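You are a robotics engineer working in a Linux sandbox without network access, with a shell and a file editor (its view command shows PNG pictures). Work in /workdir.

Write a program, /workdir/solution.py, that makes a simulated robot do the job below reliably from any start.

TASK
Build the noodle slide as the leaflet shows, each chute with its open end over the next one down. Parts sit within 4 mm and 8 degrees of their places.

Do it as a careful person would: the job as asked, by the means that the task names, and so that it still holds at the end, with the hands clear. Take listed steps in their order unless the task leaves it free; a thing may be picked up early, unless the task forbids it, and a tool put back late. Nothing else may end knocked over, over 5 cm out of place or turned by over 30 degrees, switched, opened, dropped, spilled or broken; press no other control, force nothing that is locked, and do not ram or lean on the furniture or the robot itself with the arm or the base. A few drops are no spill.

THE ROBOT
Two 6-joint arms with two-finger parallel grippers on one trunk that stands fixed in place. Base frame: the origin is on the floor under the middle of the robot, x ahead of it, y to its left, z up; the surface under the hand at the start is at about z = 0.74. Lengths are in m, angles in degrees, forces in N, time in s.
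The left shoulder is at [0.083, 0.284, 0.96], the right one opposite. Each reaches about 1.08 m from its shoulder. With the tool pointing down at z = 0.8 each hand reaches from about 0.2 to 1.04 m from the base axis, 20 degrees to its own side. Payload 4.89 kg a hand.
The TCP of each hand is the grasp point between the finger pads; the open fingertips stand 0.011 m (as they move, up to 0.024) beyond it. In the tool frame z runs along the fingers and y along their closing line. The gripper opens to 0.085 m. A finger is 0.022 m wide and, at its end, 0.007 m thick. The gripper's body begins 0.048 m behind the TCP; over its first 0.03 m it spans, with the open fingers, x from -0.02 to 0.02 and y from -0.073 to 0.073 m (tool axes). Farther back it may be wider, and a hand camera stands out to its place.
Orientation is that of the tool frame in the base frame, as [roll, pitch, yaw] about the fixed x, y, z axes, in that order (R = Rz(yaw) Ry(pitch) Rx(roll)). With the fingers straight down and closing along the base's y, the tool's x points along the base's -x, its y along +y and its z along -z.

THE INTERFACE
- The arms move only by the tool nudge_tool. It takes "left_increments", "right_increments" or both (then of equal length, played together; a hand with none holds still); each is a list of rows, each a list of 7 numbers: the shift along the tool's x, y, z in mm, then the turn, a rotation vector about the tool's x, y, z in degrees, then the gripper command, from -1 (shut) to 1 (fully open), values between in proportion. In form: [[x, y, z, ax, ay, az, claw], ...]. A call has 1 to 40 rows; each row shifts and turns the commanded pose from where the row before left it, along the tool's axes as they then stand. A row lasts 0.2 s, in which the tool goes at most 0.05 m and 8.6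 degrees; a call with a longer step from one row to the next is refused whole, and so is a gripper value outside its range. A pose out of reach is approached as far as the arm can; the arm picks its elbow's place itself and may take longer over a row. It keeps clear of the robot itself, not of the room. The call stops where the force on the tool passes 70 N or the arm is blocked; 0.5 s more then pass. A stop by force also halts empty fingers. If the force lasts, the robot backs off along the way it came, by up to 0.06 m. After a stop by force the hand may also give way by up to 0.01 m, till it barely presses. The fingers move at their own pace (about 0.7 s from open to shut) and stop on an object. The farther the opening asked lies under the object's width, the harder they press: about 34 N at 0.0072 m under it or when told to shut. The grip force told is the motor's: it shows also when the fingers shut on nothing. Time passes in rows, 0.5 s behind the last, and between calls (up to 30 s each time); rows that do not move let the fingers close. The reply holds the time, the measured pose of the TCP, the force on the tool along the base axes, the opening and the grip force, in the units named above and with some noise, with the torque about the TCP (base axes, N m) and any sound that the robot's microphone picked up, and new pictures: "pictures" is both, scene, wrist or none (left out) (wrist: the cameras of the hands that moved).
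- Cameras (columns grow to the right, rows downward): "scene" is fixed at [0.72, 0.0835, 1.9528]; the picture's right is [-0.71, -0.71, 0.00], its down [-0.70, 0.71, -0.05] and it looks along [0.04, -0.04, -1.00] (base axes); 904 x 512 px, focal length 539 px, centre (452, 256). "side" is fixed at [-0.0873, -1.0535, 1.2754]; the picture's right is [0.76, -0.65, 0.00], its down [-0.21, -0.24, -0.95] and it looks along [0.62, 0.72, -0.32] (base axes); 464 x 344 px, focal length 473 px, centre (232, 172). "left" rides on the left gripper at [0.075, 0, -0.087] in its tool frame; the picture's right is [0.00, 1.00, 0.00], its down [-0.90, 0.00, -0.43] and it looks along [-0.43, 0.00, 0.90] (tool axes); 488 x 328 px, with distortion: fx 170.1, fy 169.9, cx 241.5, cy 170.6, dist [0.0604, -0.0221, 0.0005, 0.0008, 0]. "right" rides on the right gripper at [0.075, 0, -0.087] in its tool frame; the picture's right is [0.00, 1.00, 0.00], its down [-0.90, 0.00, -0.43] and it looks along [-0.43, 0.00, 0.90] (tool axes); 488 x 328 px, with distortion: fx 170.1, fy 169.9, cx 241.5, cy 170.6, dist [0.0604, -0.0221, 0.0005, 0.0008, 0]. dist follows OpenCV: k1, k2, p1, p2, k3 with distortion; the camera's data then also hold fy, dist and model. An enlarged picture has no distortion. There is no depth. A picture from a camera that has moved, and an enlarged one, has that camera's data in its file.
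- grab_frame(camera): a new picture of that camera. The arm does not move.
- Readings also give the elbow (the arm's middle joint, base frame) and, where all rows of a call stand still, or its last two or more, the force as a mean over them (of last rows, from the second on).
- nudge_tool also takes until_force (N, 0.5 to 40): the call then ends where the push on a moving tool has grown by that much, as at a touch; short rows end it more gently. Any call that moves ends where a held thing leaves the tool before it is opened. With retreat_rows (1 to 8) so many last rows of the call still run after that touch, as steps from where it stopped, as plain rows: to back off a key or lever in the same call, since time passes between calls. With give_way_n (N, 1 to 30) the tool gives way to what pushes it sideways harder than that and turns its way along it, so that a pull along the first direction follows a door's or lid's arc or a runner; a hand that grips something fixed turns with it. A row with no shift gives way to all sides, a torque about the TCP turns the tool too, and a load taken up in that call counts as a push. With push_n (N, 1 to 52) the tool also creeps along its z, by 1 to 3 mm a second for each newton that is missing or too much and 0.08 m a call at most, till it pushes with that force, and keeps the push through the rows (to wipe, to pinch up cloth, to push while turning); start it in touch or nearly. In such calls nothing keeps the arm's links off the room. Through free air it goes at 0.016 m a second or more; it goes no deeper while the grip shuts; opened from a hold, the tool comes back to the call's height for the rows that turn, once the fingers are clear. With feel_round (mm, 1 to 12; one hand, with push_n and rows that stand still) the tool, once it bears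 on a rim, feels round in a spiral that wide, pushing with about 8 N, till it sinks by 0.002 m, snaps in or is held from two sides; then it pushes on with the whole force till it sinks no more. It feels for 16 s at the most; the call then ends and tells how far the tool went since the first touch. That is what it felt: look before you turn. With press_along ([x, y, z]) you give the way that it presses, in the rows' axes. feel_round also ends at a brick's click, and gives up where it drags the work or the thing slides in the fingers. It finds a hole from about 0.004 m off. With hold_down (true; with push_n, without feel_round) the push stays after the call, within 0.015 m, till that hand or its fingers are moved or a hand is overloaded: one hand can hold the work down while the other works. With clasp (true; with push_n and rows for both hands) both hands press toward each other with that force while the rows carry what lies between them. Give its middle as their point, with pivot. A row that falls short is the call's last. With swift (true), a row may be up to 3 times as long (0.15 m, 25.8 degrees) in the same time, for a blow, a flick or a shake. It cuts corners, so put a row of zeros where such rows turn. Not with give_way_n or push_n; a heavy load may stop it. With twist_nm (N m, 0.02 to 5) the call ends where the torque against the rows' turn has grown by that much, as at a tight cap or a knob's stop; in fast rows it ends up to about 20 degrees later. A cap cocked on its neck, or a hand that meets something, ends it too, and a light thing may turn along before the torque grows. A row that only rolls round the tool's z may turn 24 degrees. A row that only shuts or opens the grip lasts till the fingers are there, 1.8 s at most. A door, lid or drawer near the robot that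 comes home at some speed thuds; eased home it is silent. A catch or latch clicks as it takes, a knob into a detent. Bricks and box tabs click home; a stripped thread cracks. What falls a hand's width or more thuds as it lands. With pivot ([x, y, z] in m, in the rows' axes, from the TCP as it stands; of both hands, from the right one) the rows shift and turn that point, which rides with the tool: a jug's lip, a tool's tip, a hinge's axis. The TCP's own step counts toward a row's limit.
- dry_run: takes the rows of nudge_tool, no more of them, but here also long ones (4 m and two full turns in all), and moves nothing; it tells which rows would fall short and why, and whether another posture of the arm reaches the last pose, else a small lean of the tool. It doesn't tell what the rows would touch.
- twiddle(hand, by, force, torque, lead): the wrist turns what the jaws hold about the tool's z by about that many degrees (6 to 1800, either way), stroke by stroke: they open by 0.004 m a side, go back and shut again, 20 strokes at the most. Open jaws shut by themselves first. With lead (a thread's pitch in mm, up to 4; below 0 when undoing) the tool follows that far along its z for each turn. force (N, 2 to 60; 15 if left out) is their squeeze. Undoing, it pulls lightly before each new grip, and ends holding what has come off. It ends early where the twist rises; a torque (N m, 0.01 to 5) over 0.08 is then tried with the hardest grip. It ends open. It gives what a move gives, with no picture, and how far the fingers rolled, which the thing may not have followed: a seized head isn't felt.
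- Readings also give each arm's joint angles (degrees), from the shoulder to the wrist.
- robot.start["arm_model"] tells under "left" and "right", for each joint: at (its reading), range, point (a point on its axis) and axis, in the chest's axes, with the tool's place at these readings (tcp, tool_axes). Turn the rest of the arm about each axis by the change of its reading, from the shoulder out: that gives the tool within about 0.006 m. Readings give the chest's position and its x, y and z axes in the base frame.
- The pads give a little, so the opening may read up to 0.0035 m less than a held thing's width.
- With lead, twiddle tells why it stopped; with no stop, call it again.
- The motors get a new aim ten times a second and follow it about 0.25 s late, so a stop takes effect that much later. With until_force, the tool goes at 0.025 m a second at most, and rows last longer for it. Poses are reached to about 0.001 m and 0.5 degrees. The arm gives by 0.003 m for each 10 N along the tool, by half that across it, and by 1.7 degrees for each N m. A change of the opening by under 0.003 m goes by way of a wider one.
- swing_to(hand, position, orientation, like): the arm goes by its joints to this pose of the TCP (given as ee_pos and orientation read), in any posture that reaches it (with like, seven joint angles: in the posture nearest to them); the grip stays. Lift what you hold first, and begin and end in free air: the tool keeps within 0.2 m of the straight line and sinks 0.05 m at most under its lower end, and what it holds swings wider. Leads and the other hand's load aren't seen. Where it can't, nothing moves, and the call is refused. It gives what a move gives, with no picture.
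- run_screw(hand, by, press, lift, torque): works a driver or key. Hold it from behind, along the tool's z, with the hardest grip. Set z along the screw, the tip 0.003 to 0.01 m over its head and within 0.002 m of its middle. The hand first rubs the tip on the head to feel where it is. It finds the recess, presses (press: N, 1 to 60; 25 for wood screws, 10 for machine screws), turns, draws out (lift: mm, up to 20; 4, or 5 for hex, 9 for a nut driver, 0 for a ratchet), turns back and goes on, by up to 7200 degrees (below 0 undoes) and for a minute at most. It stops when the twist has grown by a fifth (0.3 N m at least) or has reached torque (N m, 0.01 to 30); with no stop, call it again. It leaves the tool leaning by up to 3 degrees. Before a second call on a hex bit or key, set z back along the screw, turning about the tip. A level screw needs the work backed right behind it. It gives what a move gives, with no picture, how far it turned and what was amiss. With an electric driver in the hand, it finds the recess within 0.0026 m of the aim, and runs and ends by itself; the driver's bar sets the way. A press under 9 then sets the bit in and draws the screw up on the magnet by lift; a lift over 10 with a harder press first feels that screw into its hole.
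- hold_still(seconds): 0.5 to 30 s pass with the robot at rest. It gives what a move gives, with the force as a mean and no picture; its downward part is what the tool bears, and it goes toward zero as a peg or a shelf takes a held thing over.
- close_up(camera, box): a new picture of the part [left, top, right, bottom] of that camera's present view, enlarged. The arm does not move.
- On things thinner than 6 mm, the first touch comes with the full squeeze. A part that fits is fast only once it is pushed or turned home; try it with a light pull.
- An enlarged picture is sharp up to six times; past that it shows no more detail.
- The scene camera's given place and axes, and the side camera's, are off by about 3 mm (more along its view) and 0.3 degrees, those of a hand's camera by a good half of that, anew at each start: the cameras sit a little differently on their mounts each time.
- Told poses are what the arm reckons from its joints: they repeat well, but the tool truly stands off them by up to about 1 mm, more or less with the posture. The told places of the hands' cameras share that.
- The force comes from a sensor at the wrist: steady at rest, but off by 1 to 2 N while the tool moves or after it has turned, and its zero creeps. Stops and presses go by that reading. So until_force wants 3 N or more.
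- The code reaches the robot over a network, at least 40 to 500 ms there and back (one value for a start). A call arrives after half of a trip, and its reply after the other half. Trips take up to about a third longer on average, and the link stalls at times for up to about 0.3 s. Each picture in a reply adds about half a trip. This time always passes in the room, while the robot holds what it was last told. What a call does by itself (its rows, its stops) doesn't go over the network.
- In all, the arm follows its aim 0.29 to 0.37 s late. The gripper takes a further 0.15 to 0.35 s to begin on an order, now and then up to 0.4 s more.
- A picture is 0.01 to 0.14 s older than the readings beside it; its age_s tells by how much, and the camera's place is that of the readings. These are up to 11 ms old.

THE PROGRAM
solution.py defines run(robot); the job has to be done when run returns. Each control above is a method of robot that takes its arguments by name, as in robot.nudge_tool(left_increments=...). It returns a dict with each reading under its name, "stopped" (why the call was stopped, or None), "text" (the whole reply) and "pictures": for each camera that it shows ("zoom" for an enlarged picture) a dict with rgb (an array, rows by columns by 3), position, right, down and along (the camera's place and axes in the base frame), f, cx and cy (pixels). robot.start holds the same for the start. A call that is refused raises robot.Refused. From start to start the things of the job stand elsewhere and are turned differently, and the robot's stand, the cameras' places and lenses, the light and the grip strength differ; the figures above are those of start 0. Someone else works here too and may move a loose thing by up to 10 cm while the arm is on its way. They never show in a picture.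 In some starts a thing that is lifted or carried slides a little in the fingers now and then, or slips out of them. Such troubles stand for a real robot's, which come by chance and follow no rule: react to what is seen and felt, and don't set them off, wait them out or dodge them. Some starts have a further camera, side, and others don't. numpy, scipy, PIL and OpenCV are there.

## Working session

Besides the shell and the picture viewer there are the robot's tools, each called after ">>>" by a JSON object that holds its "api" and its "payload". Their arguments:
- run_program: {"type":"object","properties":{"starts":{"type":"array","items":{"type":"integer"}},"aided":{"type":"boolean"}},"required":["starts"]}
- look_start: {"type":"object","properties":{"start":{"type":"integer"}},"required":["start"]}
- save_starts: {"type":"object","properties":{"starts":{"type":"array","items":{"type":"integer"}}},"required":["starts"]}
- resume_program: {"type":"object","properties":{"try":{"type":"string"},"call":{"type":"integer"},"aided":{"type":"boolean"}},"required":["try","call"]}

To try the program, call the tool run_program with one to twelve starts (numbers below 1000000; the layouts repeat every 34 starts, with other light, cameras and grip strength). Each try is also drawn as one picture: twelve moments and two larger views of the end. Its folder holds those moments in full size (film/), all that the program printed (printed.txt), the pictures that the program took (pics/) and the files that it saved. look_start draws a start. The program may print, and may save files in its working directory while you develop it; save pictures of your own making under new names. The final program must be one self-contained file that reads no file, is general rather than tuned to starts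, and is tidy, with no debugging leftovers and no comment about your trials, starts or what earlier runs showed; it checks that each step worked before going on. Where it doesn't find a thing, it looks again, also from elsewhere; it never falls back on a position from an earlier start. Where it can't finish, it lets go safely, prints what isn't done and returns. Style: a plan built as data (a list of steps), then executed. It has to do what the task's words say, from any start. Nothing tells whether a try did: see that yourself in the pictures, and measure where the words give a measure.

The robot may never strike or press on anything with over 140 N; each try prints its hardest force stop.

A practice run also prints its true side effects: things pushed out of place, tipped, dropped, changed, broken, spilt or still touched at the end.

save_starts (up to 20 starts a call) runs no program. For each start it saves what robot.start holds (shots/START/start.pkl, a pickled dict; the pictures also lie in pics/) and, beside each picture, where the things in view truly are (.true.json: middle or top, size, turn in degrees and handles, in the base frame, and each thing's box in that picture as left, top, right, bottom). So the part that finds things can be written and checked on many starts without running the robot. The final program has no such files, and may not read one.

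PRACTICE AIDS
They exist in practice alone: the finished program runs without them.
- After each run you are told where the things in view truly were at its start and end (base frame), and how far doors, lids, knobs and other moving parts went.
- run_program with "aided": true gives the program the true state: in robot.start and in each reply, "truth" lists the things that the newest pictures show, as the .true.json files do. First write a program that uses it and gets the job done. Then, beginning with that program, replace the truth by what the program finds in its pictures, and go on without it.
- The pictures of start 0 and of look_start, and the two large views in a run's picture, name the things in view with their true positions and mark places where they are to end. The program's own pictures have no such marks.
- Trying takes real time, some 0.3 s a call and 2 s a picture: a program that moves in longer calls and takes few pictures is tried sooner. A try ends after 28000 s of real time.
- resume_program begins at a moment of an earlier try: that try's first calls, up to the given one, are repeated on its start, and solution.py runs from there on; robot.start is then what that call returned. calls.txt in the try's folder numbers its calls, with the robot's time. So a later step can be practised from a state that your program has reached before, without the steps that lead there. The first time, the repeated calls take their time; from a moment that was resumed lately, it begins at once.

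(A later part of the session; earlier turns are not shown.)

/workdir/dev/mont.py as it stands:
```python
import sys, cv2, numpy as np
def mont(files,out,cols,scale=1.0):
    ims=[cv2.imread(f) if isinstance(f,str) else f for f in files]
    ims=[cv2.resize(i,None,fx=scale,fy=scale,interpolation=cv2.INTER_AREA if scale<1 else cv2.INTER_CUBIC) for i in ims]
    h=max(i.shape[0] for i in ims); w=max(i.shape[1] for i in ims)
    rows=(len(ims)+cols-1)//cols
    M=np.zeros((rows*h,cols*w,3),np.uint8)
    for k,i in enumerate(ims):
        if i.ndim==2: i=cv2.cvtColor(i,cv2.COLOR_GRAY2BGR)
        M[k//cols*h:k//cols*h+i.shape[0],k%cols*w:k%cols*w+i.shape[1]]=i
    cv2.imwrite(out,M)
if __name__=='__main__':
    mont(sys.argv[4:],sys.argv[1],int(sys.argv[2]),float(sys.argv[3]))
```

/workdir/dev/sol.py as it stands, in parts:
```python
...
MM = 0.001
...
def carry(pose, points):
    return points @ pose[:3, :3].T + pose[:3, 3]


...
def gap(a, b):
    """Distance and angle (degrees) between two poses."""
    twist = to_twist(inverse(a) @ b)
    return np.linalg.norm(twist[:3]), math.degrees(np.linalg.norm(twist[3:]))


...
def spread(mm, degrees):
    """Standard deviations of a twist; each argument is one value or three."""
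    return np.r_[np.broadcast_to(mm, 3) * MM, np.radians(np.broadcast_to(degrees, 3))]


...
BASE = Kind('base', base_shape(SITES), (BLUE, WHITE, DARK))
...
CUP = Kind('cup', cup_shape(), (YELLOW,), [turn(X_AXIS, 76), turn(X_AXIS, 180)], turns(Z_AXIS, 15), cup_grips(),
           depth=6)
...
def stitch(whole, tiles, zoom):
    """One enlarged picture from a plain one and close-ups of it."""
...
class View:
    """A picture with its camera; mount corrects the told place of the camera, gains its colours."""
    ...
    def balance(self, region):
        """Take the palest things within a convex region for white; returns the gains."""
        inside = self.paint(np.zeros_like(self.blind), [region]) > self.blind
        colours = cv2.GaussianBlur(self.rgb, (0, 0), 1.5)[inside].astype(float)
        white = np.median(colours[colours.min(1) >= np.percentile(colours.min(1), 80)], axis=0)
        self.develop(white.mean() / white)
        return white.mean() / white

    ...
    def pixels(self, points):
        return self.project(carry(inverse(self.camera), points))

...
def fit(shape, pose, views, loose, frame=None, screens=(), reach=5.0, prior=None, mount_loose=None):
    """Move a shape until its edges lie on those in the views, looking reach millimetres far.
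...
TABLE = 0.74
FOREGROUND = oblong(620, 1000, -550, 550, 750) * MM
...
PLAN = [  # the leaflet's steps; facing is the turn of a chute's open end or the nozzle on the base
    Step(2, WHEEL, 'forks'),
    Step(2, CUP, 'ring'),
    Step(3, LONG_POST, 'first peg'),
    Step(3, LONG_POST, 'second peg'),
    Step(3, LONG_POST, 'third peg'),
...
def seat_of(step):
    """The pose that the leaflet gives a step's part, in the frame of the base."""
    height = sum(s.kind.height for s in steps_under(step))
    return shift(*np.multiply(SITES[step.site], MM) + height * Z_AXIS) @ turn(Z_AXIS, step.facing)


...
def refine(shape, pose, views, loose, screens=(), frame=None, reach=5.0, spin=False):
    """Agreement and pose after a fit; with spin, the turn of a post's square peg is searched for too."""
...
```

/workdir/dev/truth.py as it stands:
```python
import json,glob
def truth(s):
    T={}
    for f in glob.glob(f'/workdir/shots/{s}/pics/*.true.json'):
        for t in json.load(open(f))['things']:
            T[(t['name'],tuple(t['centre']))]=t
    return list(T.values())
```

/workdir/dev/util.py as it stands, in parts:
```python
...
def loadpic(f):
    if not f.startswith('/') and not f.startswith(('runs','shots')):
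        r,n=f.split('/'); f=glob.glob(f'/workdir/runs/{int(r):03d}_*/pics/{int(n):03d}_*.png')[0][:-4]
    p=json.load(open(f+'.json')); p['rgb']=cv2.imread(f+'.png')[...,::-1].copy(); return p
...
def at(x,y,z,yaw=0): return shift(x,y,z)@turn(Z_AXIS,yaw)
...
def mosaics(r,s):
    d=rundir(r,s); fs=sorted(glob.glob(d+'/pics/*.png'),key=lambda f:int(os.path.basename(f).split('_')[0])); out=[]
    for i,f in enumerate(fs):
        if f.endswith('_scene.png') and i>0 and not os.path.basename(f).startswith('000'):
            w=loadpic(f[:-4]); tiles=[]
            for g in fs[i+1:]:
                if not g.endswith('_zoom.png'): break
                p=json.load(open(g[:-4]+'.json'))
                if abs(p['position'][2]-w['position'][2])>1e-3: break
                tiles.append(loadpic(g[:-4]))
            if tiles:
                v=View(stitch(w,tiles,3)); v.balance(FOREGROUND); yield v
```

>>> {"api": "run_program", "payload": {"starts": [136,137,138,139,140,141,142,143,144,145,146,147]}}

```text
start 136: the program ran to its end; ended at 1047 s after 475 calls; force stops 0; side effects: none; picture: runs/026_start136/film.png
truly, at the start (base frame, m): noodle slide base middle [0.879, -0.062, 0.765], turned -89.0 degrees; short post middle [0.687, 0.016, 0.764], turned -65.0 degrees; chute middle [0.677, -0.461, 0.765], turned 167.0 degrees; long post middle [0.737, 0.246, 0.786], turned -176.0 degrees; chute middle [0.776, -0.316, 0.765], turned -90.0 degrees; long post middle [0.8, 0.475, 0.782], turned -157.0 degrees; short post middle [0.985, 0.468, 0.764], turned -38.0 degrees; chute middle [0.855, -0.316, 0.765], turned -90.0 degrees; long post middle [0.714, 0.176, 0.786], turned -77.0 degrees; long post middle [1.026, 0.231, 0.782], turned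 83.0 degrees; chute middle [0.934, -0.316, 0.765], turned -90.0 degrees; long post middle [0.882, 0.189, 0.786], turned -74.0 degrees; long post middle [0.673, 0.105, 0.782], turned 154.0 degrees; short post middle [0.748, 0.362, 0.768], turned 77.0 degrees; spout middle [0.67, -0.05, 0.759], turned 94.0 degrees; water wheel middle [0.905, -0.44, 0.769], turned -90.0 degrees
truly, at the end (base frame, m): noodle slide base middle [0.879, -0.062, 0.765], turned -89.0 degrees; short post middle [0.848, -0.139, 0.778], turned -89.0 degrees; chute middle [0.848, -0.143, 0.811], turned 90.0 degrees; long post middle [0.912, -0.187, 0.796], turned -179.0 degrees; chute middle [0.96, -0.121, 0.883], turned -89.0 degrees; long post middle [0.958, 0.071, 0.868], turned -179.0 degrees; short post middle [0.958, 0.071, 0.922], turned -89.0 degrees; chute middle [0.958, -0.017, 0.919], turned -89.0 degrees; long post middle [0.958, 0.071, 0.796], turned 1.0 degrees; long post middle [0.958, -0.021, 0.796], turned 90.0 degrees; chute middle [0.916, -0.187, 0.847], turned -179.0 degrees; long post middle [0.958, -0.021, 0.868], turned -89.0 degrees; long post middle [0.96, -0.126, 0.796], turned 91.0 degrees; short post middle [0.96, -0.126, 0.85], turned 91.0 degrees; spout middle [0.959, 0.054, 0.953], turned -89.0 degrees; water wheel middle [0.847, -0.05, 0.782], turned -89.0 degrees
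Setback: the spout is not between the fingers

start 137: the program ran to its end; ended at 941 s after 441 calls; force stops 0; side effects: none; picture: runs/026_start137/film.png
truly, at the start (base frame, m): noodle slide base middle [0.872, -0.082, 0.765], turned 95.0 degrees; short post middle [0.79, 0.222, 0.768], turned -95.0 degrees; chute middle [0.63, -0.526, 0.761], turned -91.0 degrees; long post middle [0.682, -0.117, 0.782], turned 155.0 degrees; chute middle [0.711, -0.394, 0.765], turned 168.0 degrees; long post middle [0.746, 0.224, 0.786], turned 19.0 degrees; short post middle [0.944, 0.322, 0.768], turned -121.0 degrees; chute middle [0.855, -0.366, 0.765], turned -90.0 degrees; long post middle [0.636, 0.211, 0.782], turned -167.0 degrees; long post middle [0.668, -0.055, 0.782], turned -133.0 degrees; chute middle [0.934, -0.366, 0.765], turned -90.0 degrees; long post middle [0.859, 0.128, 0.786], turned 166.0 degrees; long post middle [0.698, 0.464, 0.782], turned -50.0 degrees; short post middle [0.607, 0.039, 0.764], turned -80.0 degrees; spout middle [0.932, -0.616, 0.759], turned -139.0 degrees; water wheel middle [0.905, -0.49, 0.769], turned -90.0 degrees
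truly, at the end (base frame, m): noodle slide base middle [0.872, -0.082, 0.765], turned 95.0 degrees; short post middle [0.787, -0.024, 0.85], turned -86.0 degrees; chute middle [0.825, 0.04, 0.847], turned 5.0 degrees; long post middle [0.804, -0.22, 0.796], turned -175.0 degrees; chute middle [0.897, 0.002, 0.811], turned -85.0 degrees; long post middle [0.804, -0.22, 0.868], turned 4.0 degrees; short post middle [0.897, -0.002, 0.778], turned -85.0 degrees; chute middle [0.787, -0.029, 0.883], turned 94.0 degrees; long post middle [0.787, -0.024, 0.796], turned -175.0 degrees; long post middle [0.796, -0.128, 0.796], turned -175.0 degrees; chute middle [0.796, -0.132, 0.919], turned 95.0 degrees; long post middle [0.796, -0.128, 0.868], turned -175.0 degrees; long post middle [0.829, 0.04, 0.796], turned -85.0 degrees; short post middle [0.804, -0.221, 0.922], turned -86.0 degrees; spout middle [0.803, -0.205, 0.953], turned 94.0 degrees; water wheel middle [0.905, -0.091, 0.782], turned -85.0 degrees

start 138: the program ran to its end; ended at 912 s after 482 calls; force stops 0; side effects: none; picture: runs/026_start138/film.png
truly, at the start (base frame, m): noodle slide base middle [0.855, 0.052, 0.765], turned -85.0 degrees; short post middle [0.61, 0.38, 0.764], turned -172.0 degrees; chute middle [0.697, -0.216, 0.765], turned -90.0 degrees; long post middle [0.687, 0.055, 0.782], turned 89.0 degrees; chute middle [0.776, -0.216, 0.765], turned -90.0 degrees; long post middle [0.696, 0.138, 0.782], turned 7.0 degrees; short post middle [1.057, 0.366, 0.764], turned -13.0 degrees; chute middle [0.855, -0.216, 0.765], turned -90.0 degrees; long post middle [0.732, 0.287, 0.786], turned 14.0 degrees; long post middle [0.895, 0.272, 0.786], turned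 -12.0 degrees; chute middle [1.003, -0.312, 0.761], turned -55.0 degrees; long post middle [0.755, 0.336, 0.786], turned -118.0 degrees; long post middle [0.705, 0.525, 0.782], turned -82.0 degrees; short post middle [0.856, 0.528, 0.764], turned -34.0 degrees; spout middle [0.862, -0.471, 0.759], turned -157.0 degrees; water wheel middle [0.905, -0.34, 0.769], turned -90.0 degrees
truly, at the end (base frame, m): noodle slide base middle [0.855, 0.052, 0.765], turned -85.0 degrees; short post middle [0.924, 0.191, 0.922], turned 94.0 degrees; chute middle [0.902, -0.07, 0.847], turned -175.0 degrees; long post middle [0.94, -0.006, 0.796], turned -175.0 degrees; chute middle [0.83, -0.031, 0.811], turned 95.0 degrees; long post middle [0.924, 0.19, 0.796], turned 5.0 degrees; short post middle [0.941, -0.006, 0.85], turned -85.0 degrees; chute middle [0.94, -0.002, 0.883], turned -85.0 degrees; long post middle [0.924, 0.191, 0.868], turned 95.0 degrees; long post middle [0.932, 0.099, 0.796], turned 4.0 degrees; chute middle [0.931, 0.103, 0.919], turned -85.0 degrees; long post middle [0.897, -0.07, 0.796], turned -175.0 degrees; long post middle [0.931, 0.099, 0.868], turned -176.0 degrees; short post middle [0.83, -0.027, 0.778], turned -85.0 degrees; spout middle [0.925, 0.175, 0.953], turned -86.0 degrees; water wheel middle [0.823, 0.062, 0.782], turned -85.0 degrees

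start 139: the program ran to its end; ended at 1002 s after 519 calls; force stops 0; side effects: none; picture: runs/026_start139/film.png
truly, at the start (base frame, m): noodle slide base middle [0.836, 0.068, 0.765], turned -91.0 degrees; short post middle [0.869, 0.267, 0.768], turned 177.0 degrees; chute middle [0.67, -0.078, 0.762], turned -102.0 degrees; long post middle [0.639, 0.41, 0.782], turned 49.0 degrees; chute middle [0.776, -0.216, 0.765], turned -90.0 degrees; long post middle [0.849, 0.592, 0.782], turned 70.0 degrees; short post middle [0.7, 0.328, 0.768], turned -90.0 degrees; chute middle [0.831, -0.239, 0.765], turned -90.0 degrees; long post middle [0.993, 0.192, 0.782], turned 134.0 degrees; long post middle [0.94, 0.316, 0.786], turned -29.0 degrees; chute middle [1.073, -0.254, 0.761], turned -93.0 degrees; long post middle [0.834, 0.343, 0.786], turned 149.0 degrees; long post middle [0.654, 0.032, 0.782], turned 159.0 degrees; short post middle [1.041, 0.326, 0.764], turned 83.0 degrees; spout middle [0.697, -0.444, 0.759], turned -155.0 degrees; water wheel middle [0.905, -0.34, 0.769], turned -90.0 degrees
truly, at the end (base frame, m): noodle slide base middle [0.836, 0.068, 0.765], turned -91.0 degrees; short post middle [0.803, -0.008, 0.778], turned 180.0 degrees; chute middle [0.803, -0.012, 0.811], turned 90.0 degrees; long post middle [0.916, 0.108, 0.868], turned 89.0 degrees; chute middle [0.915, 0.007, 0.883], turned -91.0 degrees; long post middle [0.917, 0.2, 0.868], turned -1.0 degrees; short post middle [0.917, 0.2, 0.922], turned 179.0 degrees; chute middle [0.871, -0.057, 0.847], turned 180.0 degrees; long post middle [0.867, -0.057, 0.796], turned 90.0 degrees; long post middle [0.916, 0.107, 0.796], turned -1.0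 degrees; chute middle [0.916, 0.112, 0.919], turned -91.0 degrees; long post middle [0.915, 0.003, 0.796], turned 180.0 degrees; long post middle [0.917, 0.2, 0.796], turned 180.0 degrees; short post middle [0.915, 0.003, 0.85], turned 88.0 degrees; spout middle [0.917, 0.184, 0.953], turned -90.0 degrees; water wheel middle [0.805, 0.08, 0.782], turned -91.0 degrees

start 140: the program ran to its end; ended at 960 s after 484 calls; force stops 0; side effects: none; picture: runs/026_start140/film.png
truly, at the start (base frame, m): noodle slide base middle [0.833, -0.052, 0.765], turned -90.0 degrees; short post middle [0.806, 0.489, 0.764], turned -10.0 degrees; chute middle [0.711, -0.457, 0.765], turned -4.0 degrees; long post middle [0.622, 0.204, 0.782], turned -111.0 degrees; chute middle [0.758, -0.328, 0.765], turned -84.0 degrees; long post middle [0.686, 0.376, 0.786], turned 93.0 degrees; short post middle [0.658, 0.463, 0.764], turned 102.0 degrees; chute middle [0.855, -0.316, 0.765], turned -90.0 degrees; long post middle [0.897, 0.164, 0.786], turned -120.0 degrees; long post middle [0.637, 0.139, 0.782], turned -100.0 degrees; chute middle [1.041, -0.359, 0.762], turned -176.0 degrees; long post middle [1.06, 0.219, 0.782], turned 26.0 degrees; long post middle [0.809, 0.182, 0.786], turned -100.0 degrees; short post middle [0.657, 0.049, 0.764], turned -27.0 degrees; spout middle [0.828, -0.552, 0.759], turned -82.0 degrees; water wheel middle [0.905, -0.44, 0.769], turned -90.0 degrees
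truly, at the end (base frame, m): noodle slide base middle [0.833, -0.052, 0.765], turned -90.0 degrees; short post middle [0.913, 0.08, 0.922], turned -90.0 degrees; chute middle [0.801, -0.133, 0.811], turned 90.0 degrees; long post middle [0.913, -0.011, 0.796], turned 180.0 degrees; chute middle [0.913, -0.113, 0.883], turned -89.0 degrees; long post middle [0.865, -0.177, 0.796], turned 91.0 degrees; short post middle [0.913, -0.117, 0.85], turned 90.0 degrees; chute middle [0.869, -0.177, 0.847], turned -179.0 degrees; long post middle [0.913, 0.081, 0.868], turned -90.0 degrees; long post middle [0.913, 0.081, 0.796], turned 1.0 degrees; chute middle [0.913, -0.007, 0.919], turned -89.0 degrees; long post middle [0.913, -0.011, 0.868], turned 1.0 degrees; long post middle [0.913, -0.117, 0.796], turned -90.0 degrees; short post middle [0.801, -0.129, 0.778], turned 0.0 degrees; spout middle [0.913, 0.064, 0.953], turned -89.0 degrees; water wheel middle [0.801, -0.04, 0.782], turned -90.0 degrees
Setback: the chute is not between the fingers

start 141: the program ran to its end; ended at 1051 s after 529 calls; force stops 0; side effects: none; picture: runs/026_start141/film.png
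truly, at the start (base frame, m): noodle slide base middle [0.85, 0.05, 0.765], turned -88.0 degrees; short post middle [0.647, 0.205, 0.764], turned 35.0 degrees; chute middle [0.697, -0.216, 0.765], turned -90.0 degrees; long post middle [0.815, 0.373, 0.786], turned 13.0 degrees; chute middle [0.776, -0.216, 0.765], turned -90.0 degrees; long post middle [0.621, 0.37, 0.782], turned -101.0 degrees; short post middle [0.669, 0.047, 0.764], turned 113.0 degrees; chute middle [0.992, -0.32, 0.762], turned -91.0 degrees; long post middle [0.724, 0.396, 0.786], turned 112.0 degrees; long post middle [0.914, 0.295, 0.786], turned -146.0 degrees; chute middle [1.03, -0.221, 0.762], turned 176.0 degrees; long post middle [0.685, 0.567, 0.782], turned 154.0 degrees; long post middle [0.697, 0.317, 0.786], turned 3.0 degrees; short post middle [0.996, 0.298, 0.764], turned -173.0 degrees; spout middle [0.799, -0.363, 0.763], turned -99.0 degrees; water wheel middle [0.905, -0.34, 0.769], turned -90.0 degrees
truly, at the end (base frame, m): noodle slide base middle [0.85, 0.05, 0.765], turned -88.0 degrees; short post middle [0.82, -0.028, 0.778], turned 2.0 degrees; chute middle [0.82, -0.032, 0.811], turned 92.0 degrees; long post middle [0.932, -0.013, 0.796], turned 2.0 degrees; chute middle [0.89, -0.074, 0.847], turned -178.0 degrees; long post middle [0.929, 0.092, 0.868], turned 91.0 degrees; short post middle [0.932, -0.013, 0.85], turned 93.0 degrees; chute middle [0.932, -0.009, 0.883], turned -87.0 degrees; long post middle [0.926, 0.184, 0.868], turned -178.0 degrees; long post middle [0.929, 0.092, 0.796], turned -178.0 degrees; chute middle [0.928, 0.096, 0.919], turned -88.0 degrees; long post middle [0.885, -0.074, 0.796], turned -178.0 degrees; long post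 middle [0.926, 0.184, 0.796], turned 91.0 degrees; short post middle [0.926, 0.185, 0.922], turned -178.0 degrees; spout middle [0.927, 0.169, 0.953], turned -88.0 degrees; water wheel middle [0.819, 0.061, 0.782], turned -88.0 degrees
Setback: the short post is not between the fingers
Setback: the short post is not in the fingers

start 142: the program ran to its end; ended at 1057 s after 463 calls; force stops 0; side effects: none; picture: runs/026_start142/film.png
truly, at the start (base frame, m): noodle slide base middle [0.876, -0.053, 0.765], turned -91.0 degrees; short post middle [0.692, 0.298, 0.768], turned -55.0 degrees; chute middle [0.697, -0.316, 0.765], turned -90.0 degrees; long post middle [0.619, 0.216, 0.782], turned -79.0 degrees; chute middle [0.776, -0.316, 0.765], turned -90.0 degrees; long post middle [0.776, 0.377, 0.786], turned -123.0 degrees; short post middle [0.898, 0.329, 0.768], turned 177.0 degrees; chute middle [0.855, -0.316, 0.765], turned -90.0 degrees; long post middle [0.644, 0.0, 0.782], turned -76.0 degrees; long post middle [0.626, 0.312, 0.782], turned -136.0 degrees; chute middle [0.934, -0.316, 0.765], turned -90.0 degrees; long post middle [0.759, 0.467, 0.782], turned 65.0 degrees; long post middle [0.696, 0.465, 0.782], turned 92.0 degrees; short post middle [0.945, 0.327, 0.768], turned 135.0 degrees; spout middle [0.843, -0.565, 0.759], turned 25.0 degrees; water wheel middle [0.905, -0.44, 0.769], turned -90.0 degrees
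truly, at the end (base frame, m): noodle slide base middle [0.876, -0.053, 0.765], turned -91.0 degrees; short post middle [0.955, -0.119, 0.85], turned -92.0 degrees; chute middle [0.843, -0.133, 0.811], turned 89.0 degrees; long post middle [0.957, -0.014, 0.796], turned -91.0 degrees; chute middle [0.957, -0.009, 0.919], turned -91.0 degrees; long post middle [0.959, 0.078, 0.868], turned 179.0 degrees; short post middle [0.843, -0.129, 0.778], turned 179.0 degrees; chute middle [0.955, -0.115, 0.883], turned -92.0 degrees; long post middle [0.959, 0.077, 0.796], turned -1.0 degrees; long post middle [0.955, -0.12, 0.796], turned 178.0 degrees; chute middle [0.91, -0.179, 0.847], turned 180.0 degrees; long post middle [0.957, -0.014, 0.868], turned -91.0 degrees; long post middle [0.905, -0.178, 0.796], turned 90.0 degrees; short post middle [0.958, 0.078, 0.922], turned 88.0 degrees; spout middle [0.958, 0.062, 0.953], turned -92.0 degrees; water wheel middle [0.844, -0.04, 0.782], turned -91.0 degrees

start 143: the program ran to its end; ended at 899 s after 476 calls; force stops 0; side effects: none; picture: runs/026_start143/film.png
truly, at the start (base frame, m): noodle slide base middle [0.83, 0.002, 0.765], turned -88.0 degrees; short post middle [0.994, 0.505, 0.764], turned -44.0 degrees; chute middle [0.697, -0.266, 0.765], turned -90.0 degrees; long post middle [0.784, 0.336, 0.786], turned -85.0 degrees; chute middle [0.776, -0.266, 0.765], turned -90.0 degrees; long post middle [0.65, 0.143, 0.782], turned -35.0 degrees; short post middle [0.664, -0.036, 0.764], turned -127.0 degrees; chute middle [0.855, -0.266, 0.765], turned -90.0 degrees; long post middle [0.624, 0.203, 0.782], turned -92.0 degrees; long post middle [0.886, 0.233, 0.786],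 turned -56.0 degrees; chute middle [0.934, -0.266, 0.765], turned -90.0 degrees; long post middle [0.873, 0.424, 0.786], turned -64.0 degrees; long post middle [0.978, 0.121, 0.782], turned -99.0 degrees; short post middle [0.611, 0.357, 0.764], turned -49.0 degrees; spout middle [0.723, -0.473, 0.759], turned 5.0 degrees; water wheel middle [0.905, -0.39, 0.769], turned -90.0 degrees
truly, at the end (base frame, m): noodle slide base middle [0.83, 0.002, 0.765], turned -88.0 degrees; short post middle [0.906, 0.136, 0.922], turned -88.0 degrees; chute middle [0.801, -0.081, 0.811], turned 92.0 degrees; long post middle [0.866, -0.122, 0.796], turned -88.0 degrees; chute middle [0.871, -0.122, 0.847], turned -178.0 degrees; long post middle [0.905, 0.136, 0.796], turned 2.0 degrees; short post middle [0.801, -0.077, 0.778], turned -178.0 degrees; chute middle [0.908, 0.049, 0.919], turned -88.0 degrees; long post middle [0.913, -0.061, 0.796], turned -88.0 degrees; long post middle [0.909, 0.044, 0.796], turned 2.0 degrees; chute middle [0.912, -0.056, 0.883], turned -88.0 degrees; long post middle [0.906, 0.136, 0.868], turned -88.0 degrees; long post middle [0.909, 0.044, 0.868], turned -178.0 degrees; short post middle [0.913, -0.06, 0.85], turned -88.0 degrees; spout middle [0.907, 0.12, 0.953], turned -88.0 degrees; water wheel middle [0.798, 0.012, 0.782], turned -88.0 degrees

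start 144: the program ran to its end; ended at 860 s after 469 calls; force stops 0; side effects: none; picture: runs/026_start144/film.png
truly, at the start (base frame, m): noodle slide base middle [0.85, -0.097, 0.765], turned -89.0 degrees; short post middle [0.796, 0.135, 0.768], turned -58.0 degrees; chute middle [0.635, -0.308, 0.761], turned -89.0 degrees; long post middle [0.719, 0.248, 0.786], turned 86.0 degrees; chute middle [0.789, -0.419, 0.765], turned -94.0 degrees; long post middle [0.784, 0.236, 0.786], turned 107.0 degrees; short post middle [0.68, -0.09, 0.764], turned 169.0 degrees; chute middle [0.855, -0.366, 0.765], turned -90.0 degrees; long post middle [0.706, -0.031, 0.782], turned -52.0 degrees; long post middle [0.926, 0.252, 0.786], turned 95.0 degrees; chute middle [1.092, -0.381, 0.761], turned -90.0 degrees; long post middle [0.647, 0.074, 0.782], turned -20.0 degrees; long post middle [0.758, 0.4, 0.782], turned 61.0 degrees; short post middle [0.637, 0.226, 0.764], turned 169.0 degrees; spout middle [0.671, -0.519, 0.763], turned -168.0 degrees; water wheel middle [0.905, -0.49, 0.769], turned -90.0 degrees
truly, at the end (base frame, m): noodle slide base middle [0.85, -0.097, 0.765], turned -89.0 degrees; short post middle [0.929, 0.036, 0.922], turned -89.0 degrees; chute middle [0.888, -0.222, 0.847], turned -179.0 degrees; long post middle [0.931, -0.162, 0.796], turned 90.0 degrees; chute middle [0.819, -0.179, 0.811], turned 90.0 degrees; long post middle [0.883, -0.222, 0.796], turned 91.0 degrees; short post middle [0.819, -0.174, 0.778], turned -180.0 degrees; chute middle [0.931, -0.158, 0.883], turned -90.0 degrees; long post middle [0.929, 0.036, 0.796], turned 1.0 degrees; long post middle [0.929, -0.057, 0.868], turned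 92.0 degrees; chute middle [0.929, -0.052, 0.919], turned -89.0 degrees; long post middle [0.929, -0.057, 0.796], turned 0.0 degrees; long post middle [0.929, 0.036, 0.868], turned 1.0 degrees; short post middle [0.931, -0.162, 0.85], turned -180.0 degrees; spout middle [0.929, 0.019, 0.953], turned -89.0 degrees; water wheel middle [0.819, -0.086, 0.782], turned -90.0 degrees
Setback: the chute is not between the fingers

start 145: the program ran to its end; ended at 1150 s after 554 calls; force stops 0; side effects: none; picture: runs/026_start145/film.png
truly, at the start (base frame, m): noodle slide base middle [0.852, -0.099, 0.765], turned -92.0 degrees; short post middle [0.876, 0.112, 0.768], turned -144.0 degrees; chute middle [0.697, -0.366, 0.765], turned -90.0 degrees; long post middle [1.028, 0.199, 0.782], turned 58.0 degrees; chute middle [0.776, -0.366, 0.765], turned -90.0 degrees; long post middle [0.626, 0.276, 0.782], turned -103.0 degrees; short post middle [0.696, -0.054, 0.764], turned -97.0 degrees; chute middle [0.855, -0.366, 0.765], turned -90.0 degrees; long post middle [0.687, 0.037, 0.782], turned -80.0 degrees; long post middle [0.852, 0.322, 0.786], turned -157.0 degrees; chute middle [1.083, -0.361, 0.761], turned 15.0 degrees; long post middle [0.947, 0.123, 0.786], turned -120.0 degrees; long post middle [0.628, -0.024, 0.782], turned -123.0 degrees; short post middle [0.797, 0.196, 0.768], turned -163.0 degrees; spout middle [0.759, -0.608, 0.759], turned 38.0 degrees; water wheel middle [0.905, -0.49, 0.769], turned -90.0 degrees
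truly, at the end (base frame, m): noodle slide base middle [0.852, -0.099, 0.765], turned -92.0 degrees; short post middle [0.938, 0.03, 0.922], turned 86.0 degrees; chute middle [0.93, -0.163, 0.883], turned -93.0 degrees; long post middle [0.933, -0.061, 0.868], turned 88.0 degrees; chute middle [0.884, -0.225, 0.847], turned 178.0 degrees; long post middle [0.93, -0.167, 0.796], turned 178.0 degrees; short post middle [0.817, -0.174, 0.778], turned -93.0 degrees; chute middle [0.817, -0.178, 0.811], turned 88.0 degrees; long post middle [0.937, 0.03, 0.796], turned -1.0 degrees; long post middle [0.938, 0.03, 0.868], turned 178.0 degrees; chute middle [0.934, -0.057, 0.919], turned -92.0 degrees; long post middle [0.879, -0.225, 0.796], turned 178.0 degrees; long post middle [0.934, -0.062, 0.796], turned 177.0 degrees; short post middle [0.93, -0.167, 0.85], turned 177.0 degrees; spout middle [0.936, 0.014, 0.953], turned -94.0 degrees; water wheel middle [0.822, -0.085, 0.782], turned -92.0 degrees
Setback: the short post is not between the fingers
Setback: the spout is not in the fingers
Setback: the spout met something on its way down

start 146: the program ran to its end; ended at 943 s after 465 calls; force stops 0; side effects: none; picture: runs/026_start146/film.png
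truly, at the start (base frame, m): noodle slide base middle [0.834, -0.151, 0.765], turned -90.0 degrees; short post middle [0.725, 0.266, 0.768], turned 87.0 degrees; chute middle [0.628, -0.335, 0.761], turned -93.0 degrees; long post middle [0.622, 0.209, 0.782], turned 100.0 degrees; chute middle [0.773, -0.496, 0.765], turned 75.0 degrees; long post middle [0.787, 0.065, 0.786], turned 100.0 degrees; short post middle [0.646, -0.203, 0.764], turned -125.0 degrees; chute middle [0.848, -0.503, 0.765], turned 90.0 degrees; long post middle [0.762, 0.342, 0.782], turned 38.0 degrees; long post middle [0.893, 0.074, 0.786], turned 51.0 degrees; chute middle [1.022, -0.43, 0.761], turned 5.0 degrees; long post middle [0.867, 0.231, 0.786], turned 144.0 degrees; long post middle [0.67, -0.149, 0.782], turned -47.0 degrees; short post middle [0.709, 0.196, 0.768], turned -127.0 degrees; spout middle [0.659, -0.545, 0.763], turned -165.0 degrees; water wheel middle [0.905, -0.54, 0.769], turned -90.0 degrees
truly, at the end (base frame, m): noodle slide base middle [0.834, -0.15, 0.765], turned -90.0 degrees; short post middle [0.914, -0.215, 0.85], turned 90.0 degrees; chute middle [0.869, -0.276, 0.847], turned 180.0 degrees; long post middle [0.914, -0.216, 0.796], turned 90.0 degrees; chute middle [0.802, -0.231, 0.811], turned 90.0 degrees; long post middle [0.913, -0.111, 0.796], turned 90.0 degrees; short post middle [0.802, -0.227, 0.778], turned -90.0 degrees; chute middle [0.914, -0.211, 0.883], turned -90.0 degrees; long post middle [0.914, -0.019, 0.868], turned 91.0 degrees; long post middle [0.865, -0.275, 0.796], turned -1.0 degrees; chute middle [0.913, -0.107, 0.919], turned -90.0 degrees; long post middle [0.913, -0.111, 0.868], turned 90.0 degrees; long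 post middle [0.914, -0.018, 0.796], turned -89.0 degrees; short post middle [0.914, -0.019, 0.922], turned 180.0 degrees; spout middle [0.914, -0.035, 0.953], turned -89.0 degrees; water wheel middle [0.801, -0.139, 0.782], turned -90.0 degrees

start 147: the program ran to its end; ended at 920 s after 457 calls; force stops 0; side effects: none; picture: runs/026_start147/film.png
truly, at the start (base frame, m): noodle slide base middle [0.847, 0.007, 0.765], turned -87.0 degrees; short post middle [0.865, 0.324, 0.768], turned -102.0 degrees; chute middle [0.674, 0.017, 0.761], turned 103.0 degrees; long post middle [0.716, 0.506, 0.782], turned -147.0 degrees; chute middle [0.776, -0.266, 0.765], turned -90.0 degrees; long post middle [0.92, 0.218, 0.786], turned -177.0 degrees; short post middle [0.672, 0.133, 0.764], turned 39.0 degrees; chute middle [0.838, -0.412, 0.765], turned 89.0 degrees; long post middle [0.612, 0.386, 0.782], turned -158.0 degrees; long post middle [0.699, 0.222, 0.786], turned 16.0 degrees; chute middle [0.934, -0.266, 0.765], turned -90.0 degrees; long post middle [1.073, 0.298, 0.782], turned -55.0 degrees; long post middle [0.77, 0.272, 0.786], turned -137.0 degrees; short post middle [0.9, 0.394, 0.768], turned -45.0 degrees; spout middle [0.653, -0.188, 0.759], turned -58.0 degrees; water wheel middle [0.905, -0.39, 0.769], turned -90.0 degrees
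truly, at the end (base frame, m): noodle slide base middle [0.847, 0.007, 0.765], turned -87.0 degrees; short post middle [0.919, 0.144, 0.922], turned -86.0 degrees; chute middle [0.819, -0.077, 0.811], turned 94.0 degrees; long post middle [0.919, 0.144, 0.868], turned -176.0 degrees; chute middle [0.931, -0.049, 0.883], turned -86.0 degrees; long post middle [0.924, 0.052, 0.796], turned -177.0 degrees; short post middle [0.819, -0.072, 0.778], turned 4.0 degrees; chute middle [0.923, 0.056, 0.919], turned -87.0 degrees; long post middle [0.886, -0.116, 0.796], turned -176.0 degrees; long post middle [0.931, -0.053, 0.796], turned 3.0 degrees; chute middle [0.891, -0.116, 0.847], turned -176.0 degrees; long post middle [0.924, 0.052, 0.868], turned -87.0 degrees; long post middle [0.919, 0.144, 0.796], turned -176.0 degrees; short post middle [0.931, -0.053, 0.85], turned -87.0 degrees; spout middle [0.92, 0.128, 0.953], turned -86.0 degrees; water wheel middle [0.816, 0.017, 0.782], turned -87.0 degrees
Setback: the cup is not between the fingers
```

```bash
cd /workdir/dev; cat > ends2.py <<'E'
from util import *
# usage: run  then  start=base x y yaw
run=sys.argv[1]; ims=[]
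for a in sys.argv[2:]:
    s,b=a.split('='); x,y,yaw=map(float,b.split(',')); B=at(x*MM,y*MM,TABLE,yaw)
    fs=sorted(glob.glob(f'/workdir/runs/{run}_start{s}/pics/*.png')); i=max(k for k,f in enumerate(fs) if f.endswith('scene.png'))
    w=loadpic(fs[i][:-4]); tiles=[t for t in (loadpic(f[:-4]) for f in fs[i+1:]) if t['position']==w['position']]
    v=View(stitch(w,tiles,3)); r=0.00095
    G=np.stack(np.meshgrid(np.arange(-.21,.22,r),np.arange(.21,-.14,-r),[.02]),-1)[:,:,0]
    px=v.pixels(carry(B,G)).astype('f4'); im=cv2.remap(v.rgb[...,::-1].copy(),px[...,0],px[...,1],cv2.INTER_CUBIC)
    # the cup's rim against its seat, relative to the base as the same picture shows it
    v.balance(FOREGROUND); Bf=fit(BASE.shape,B,[v],spread((8,8,.2),(.02,.02,2)),reach=14); Bf=fit(BASE.shape,Bf,[v],spread((2,2,.2),(.02,.02,1)),reach=3)
    S=Bf@seat_of(PLAN[1]); q,P=refine(CUP.shape,S,[v],spread((3,3,.3),(.3,.3,1)),reach=4); print(s,'cup %.2f off %.1f mm'%(q,gap(P,S)[0]/MM),len(fs)-i-1-len(tiles))
    cv2.putText(im,str(s),(5,22),0,.8,(0,0,255),2); ims.append(im)
ims+=[ims[0]*0]*(-len(ims)%4)
cv2.imwrite('o.png',np.vstack([np.hstack(ims[k:k+4]) for k in range(0,len(ims),4)]))
E
python3 ends2.py 026 136=879,-62,-89 137=872,-82,95 138=855,52,-85 139=836,68,-91 140=833,-52,-90 141=850,50,-88 142=876,-53,-91 143=830,2,-88 144=850,-97,-89 145=852,-99,-92 146=834,-150,-90 147=847,7,-87
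```

```text
136 cup 0.68 off 0.7 mm 0
137 cup 0.61 off 2.4 mm 0
138 cup 0.67 off 2.1 mm 0
139 cup 0.66 off 1.8 mm 0
140 cup 0.63 off 2.2 mm 0
141 cup 0.67 off 0.8 mm 0
142 cup 0.64 off 1.7 mm 0
143 cup 0.64 off 2.3 mm 0
144 cup 0.66 off 1.5 mm 0
145 cup 0.62 off 2.1 mm 0
146 cup 0.64 off 1.6 mm 0
147 cup 0.61 off 1.4 mm 0
```

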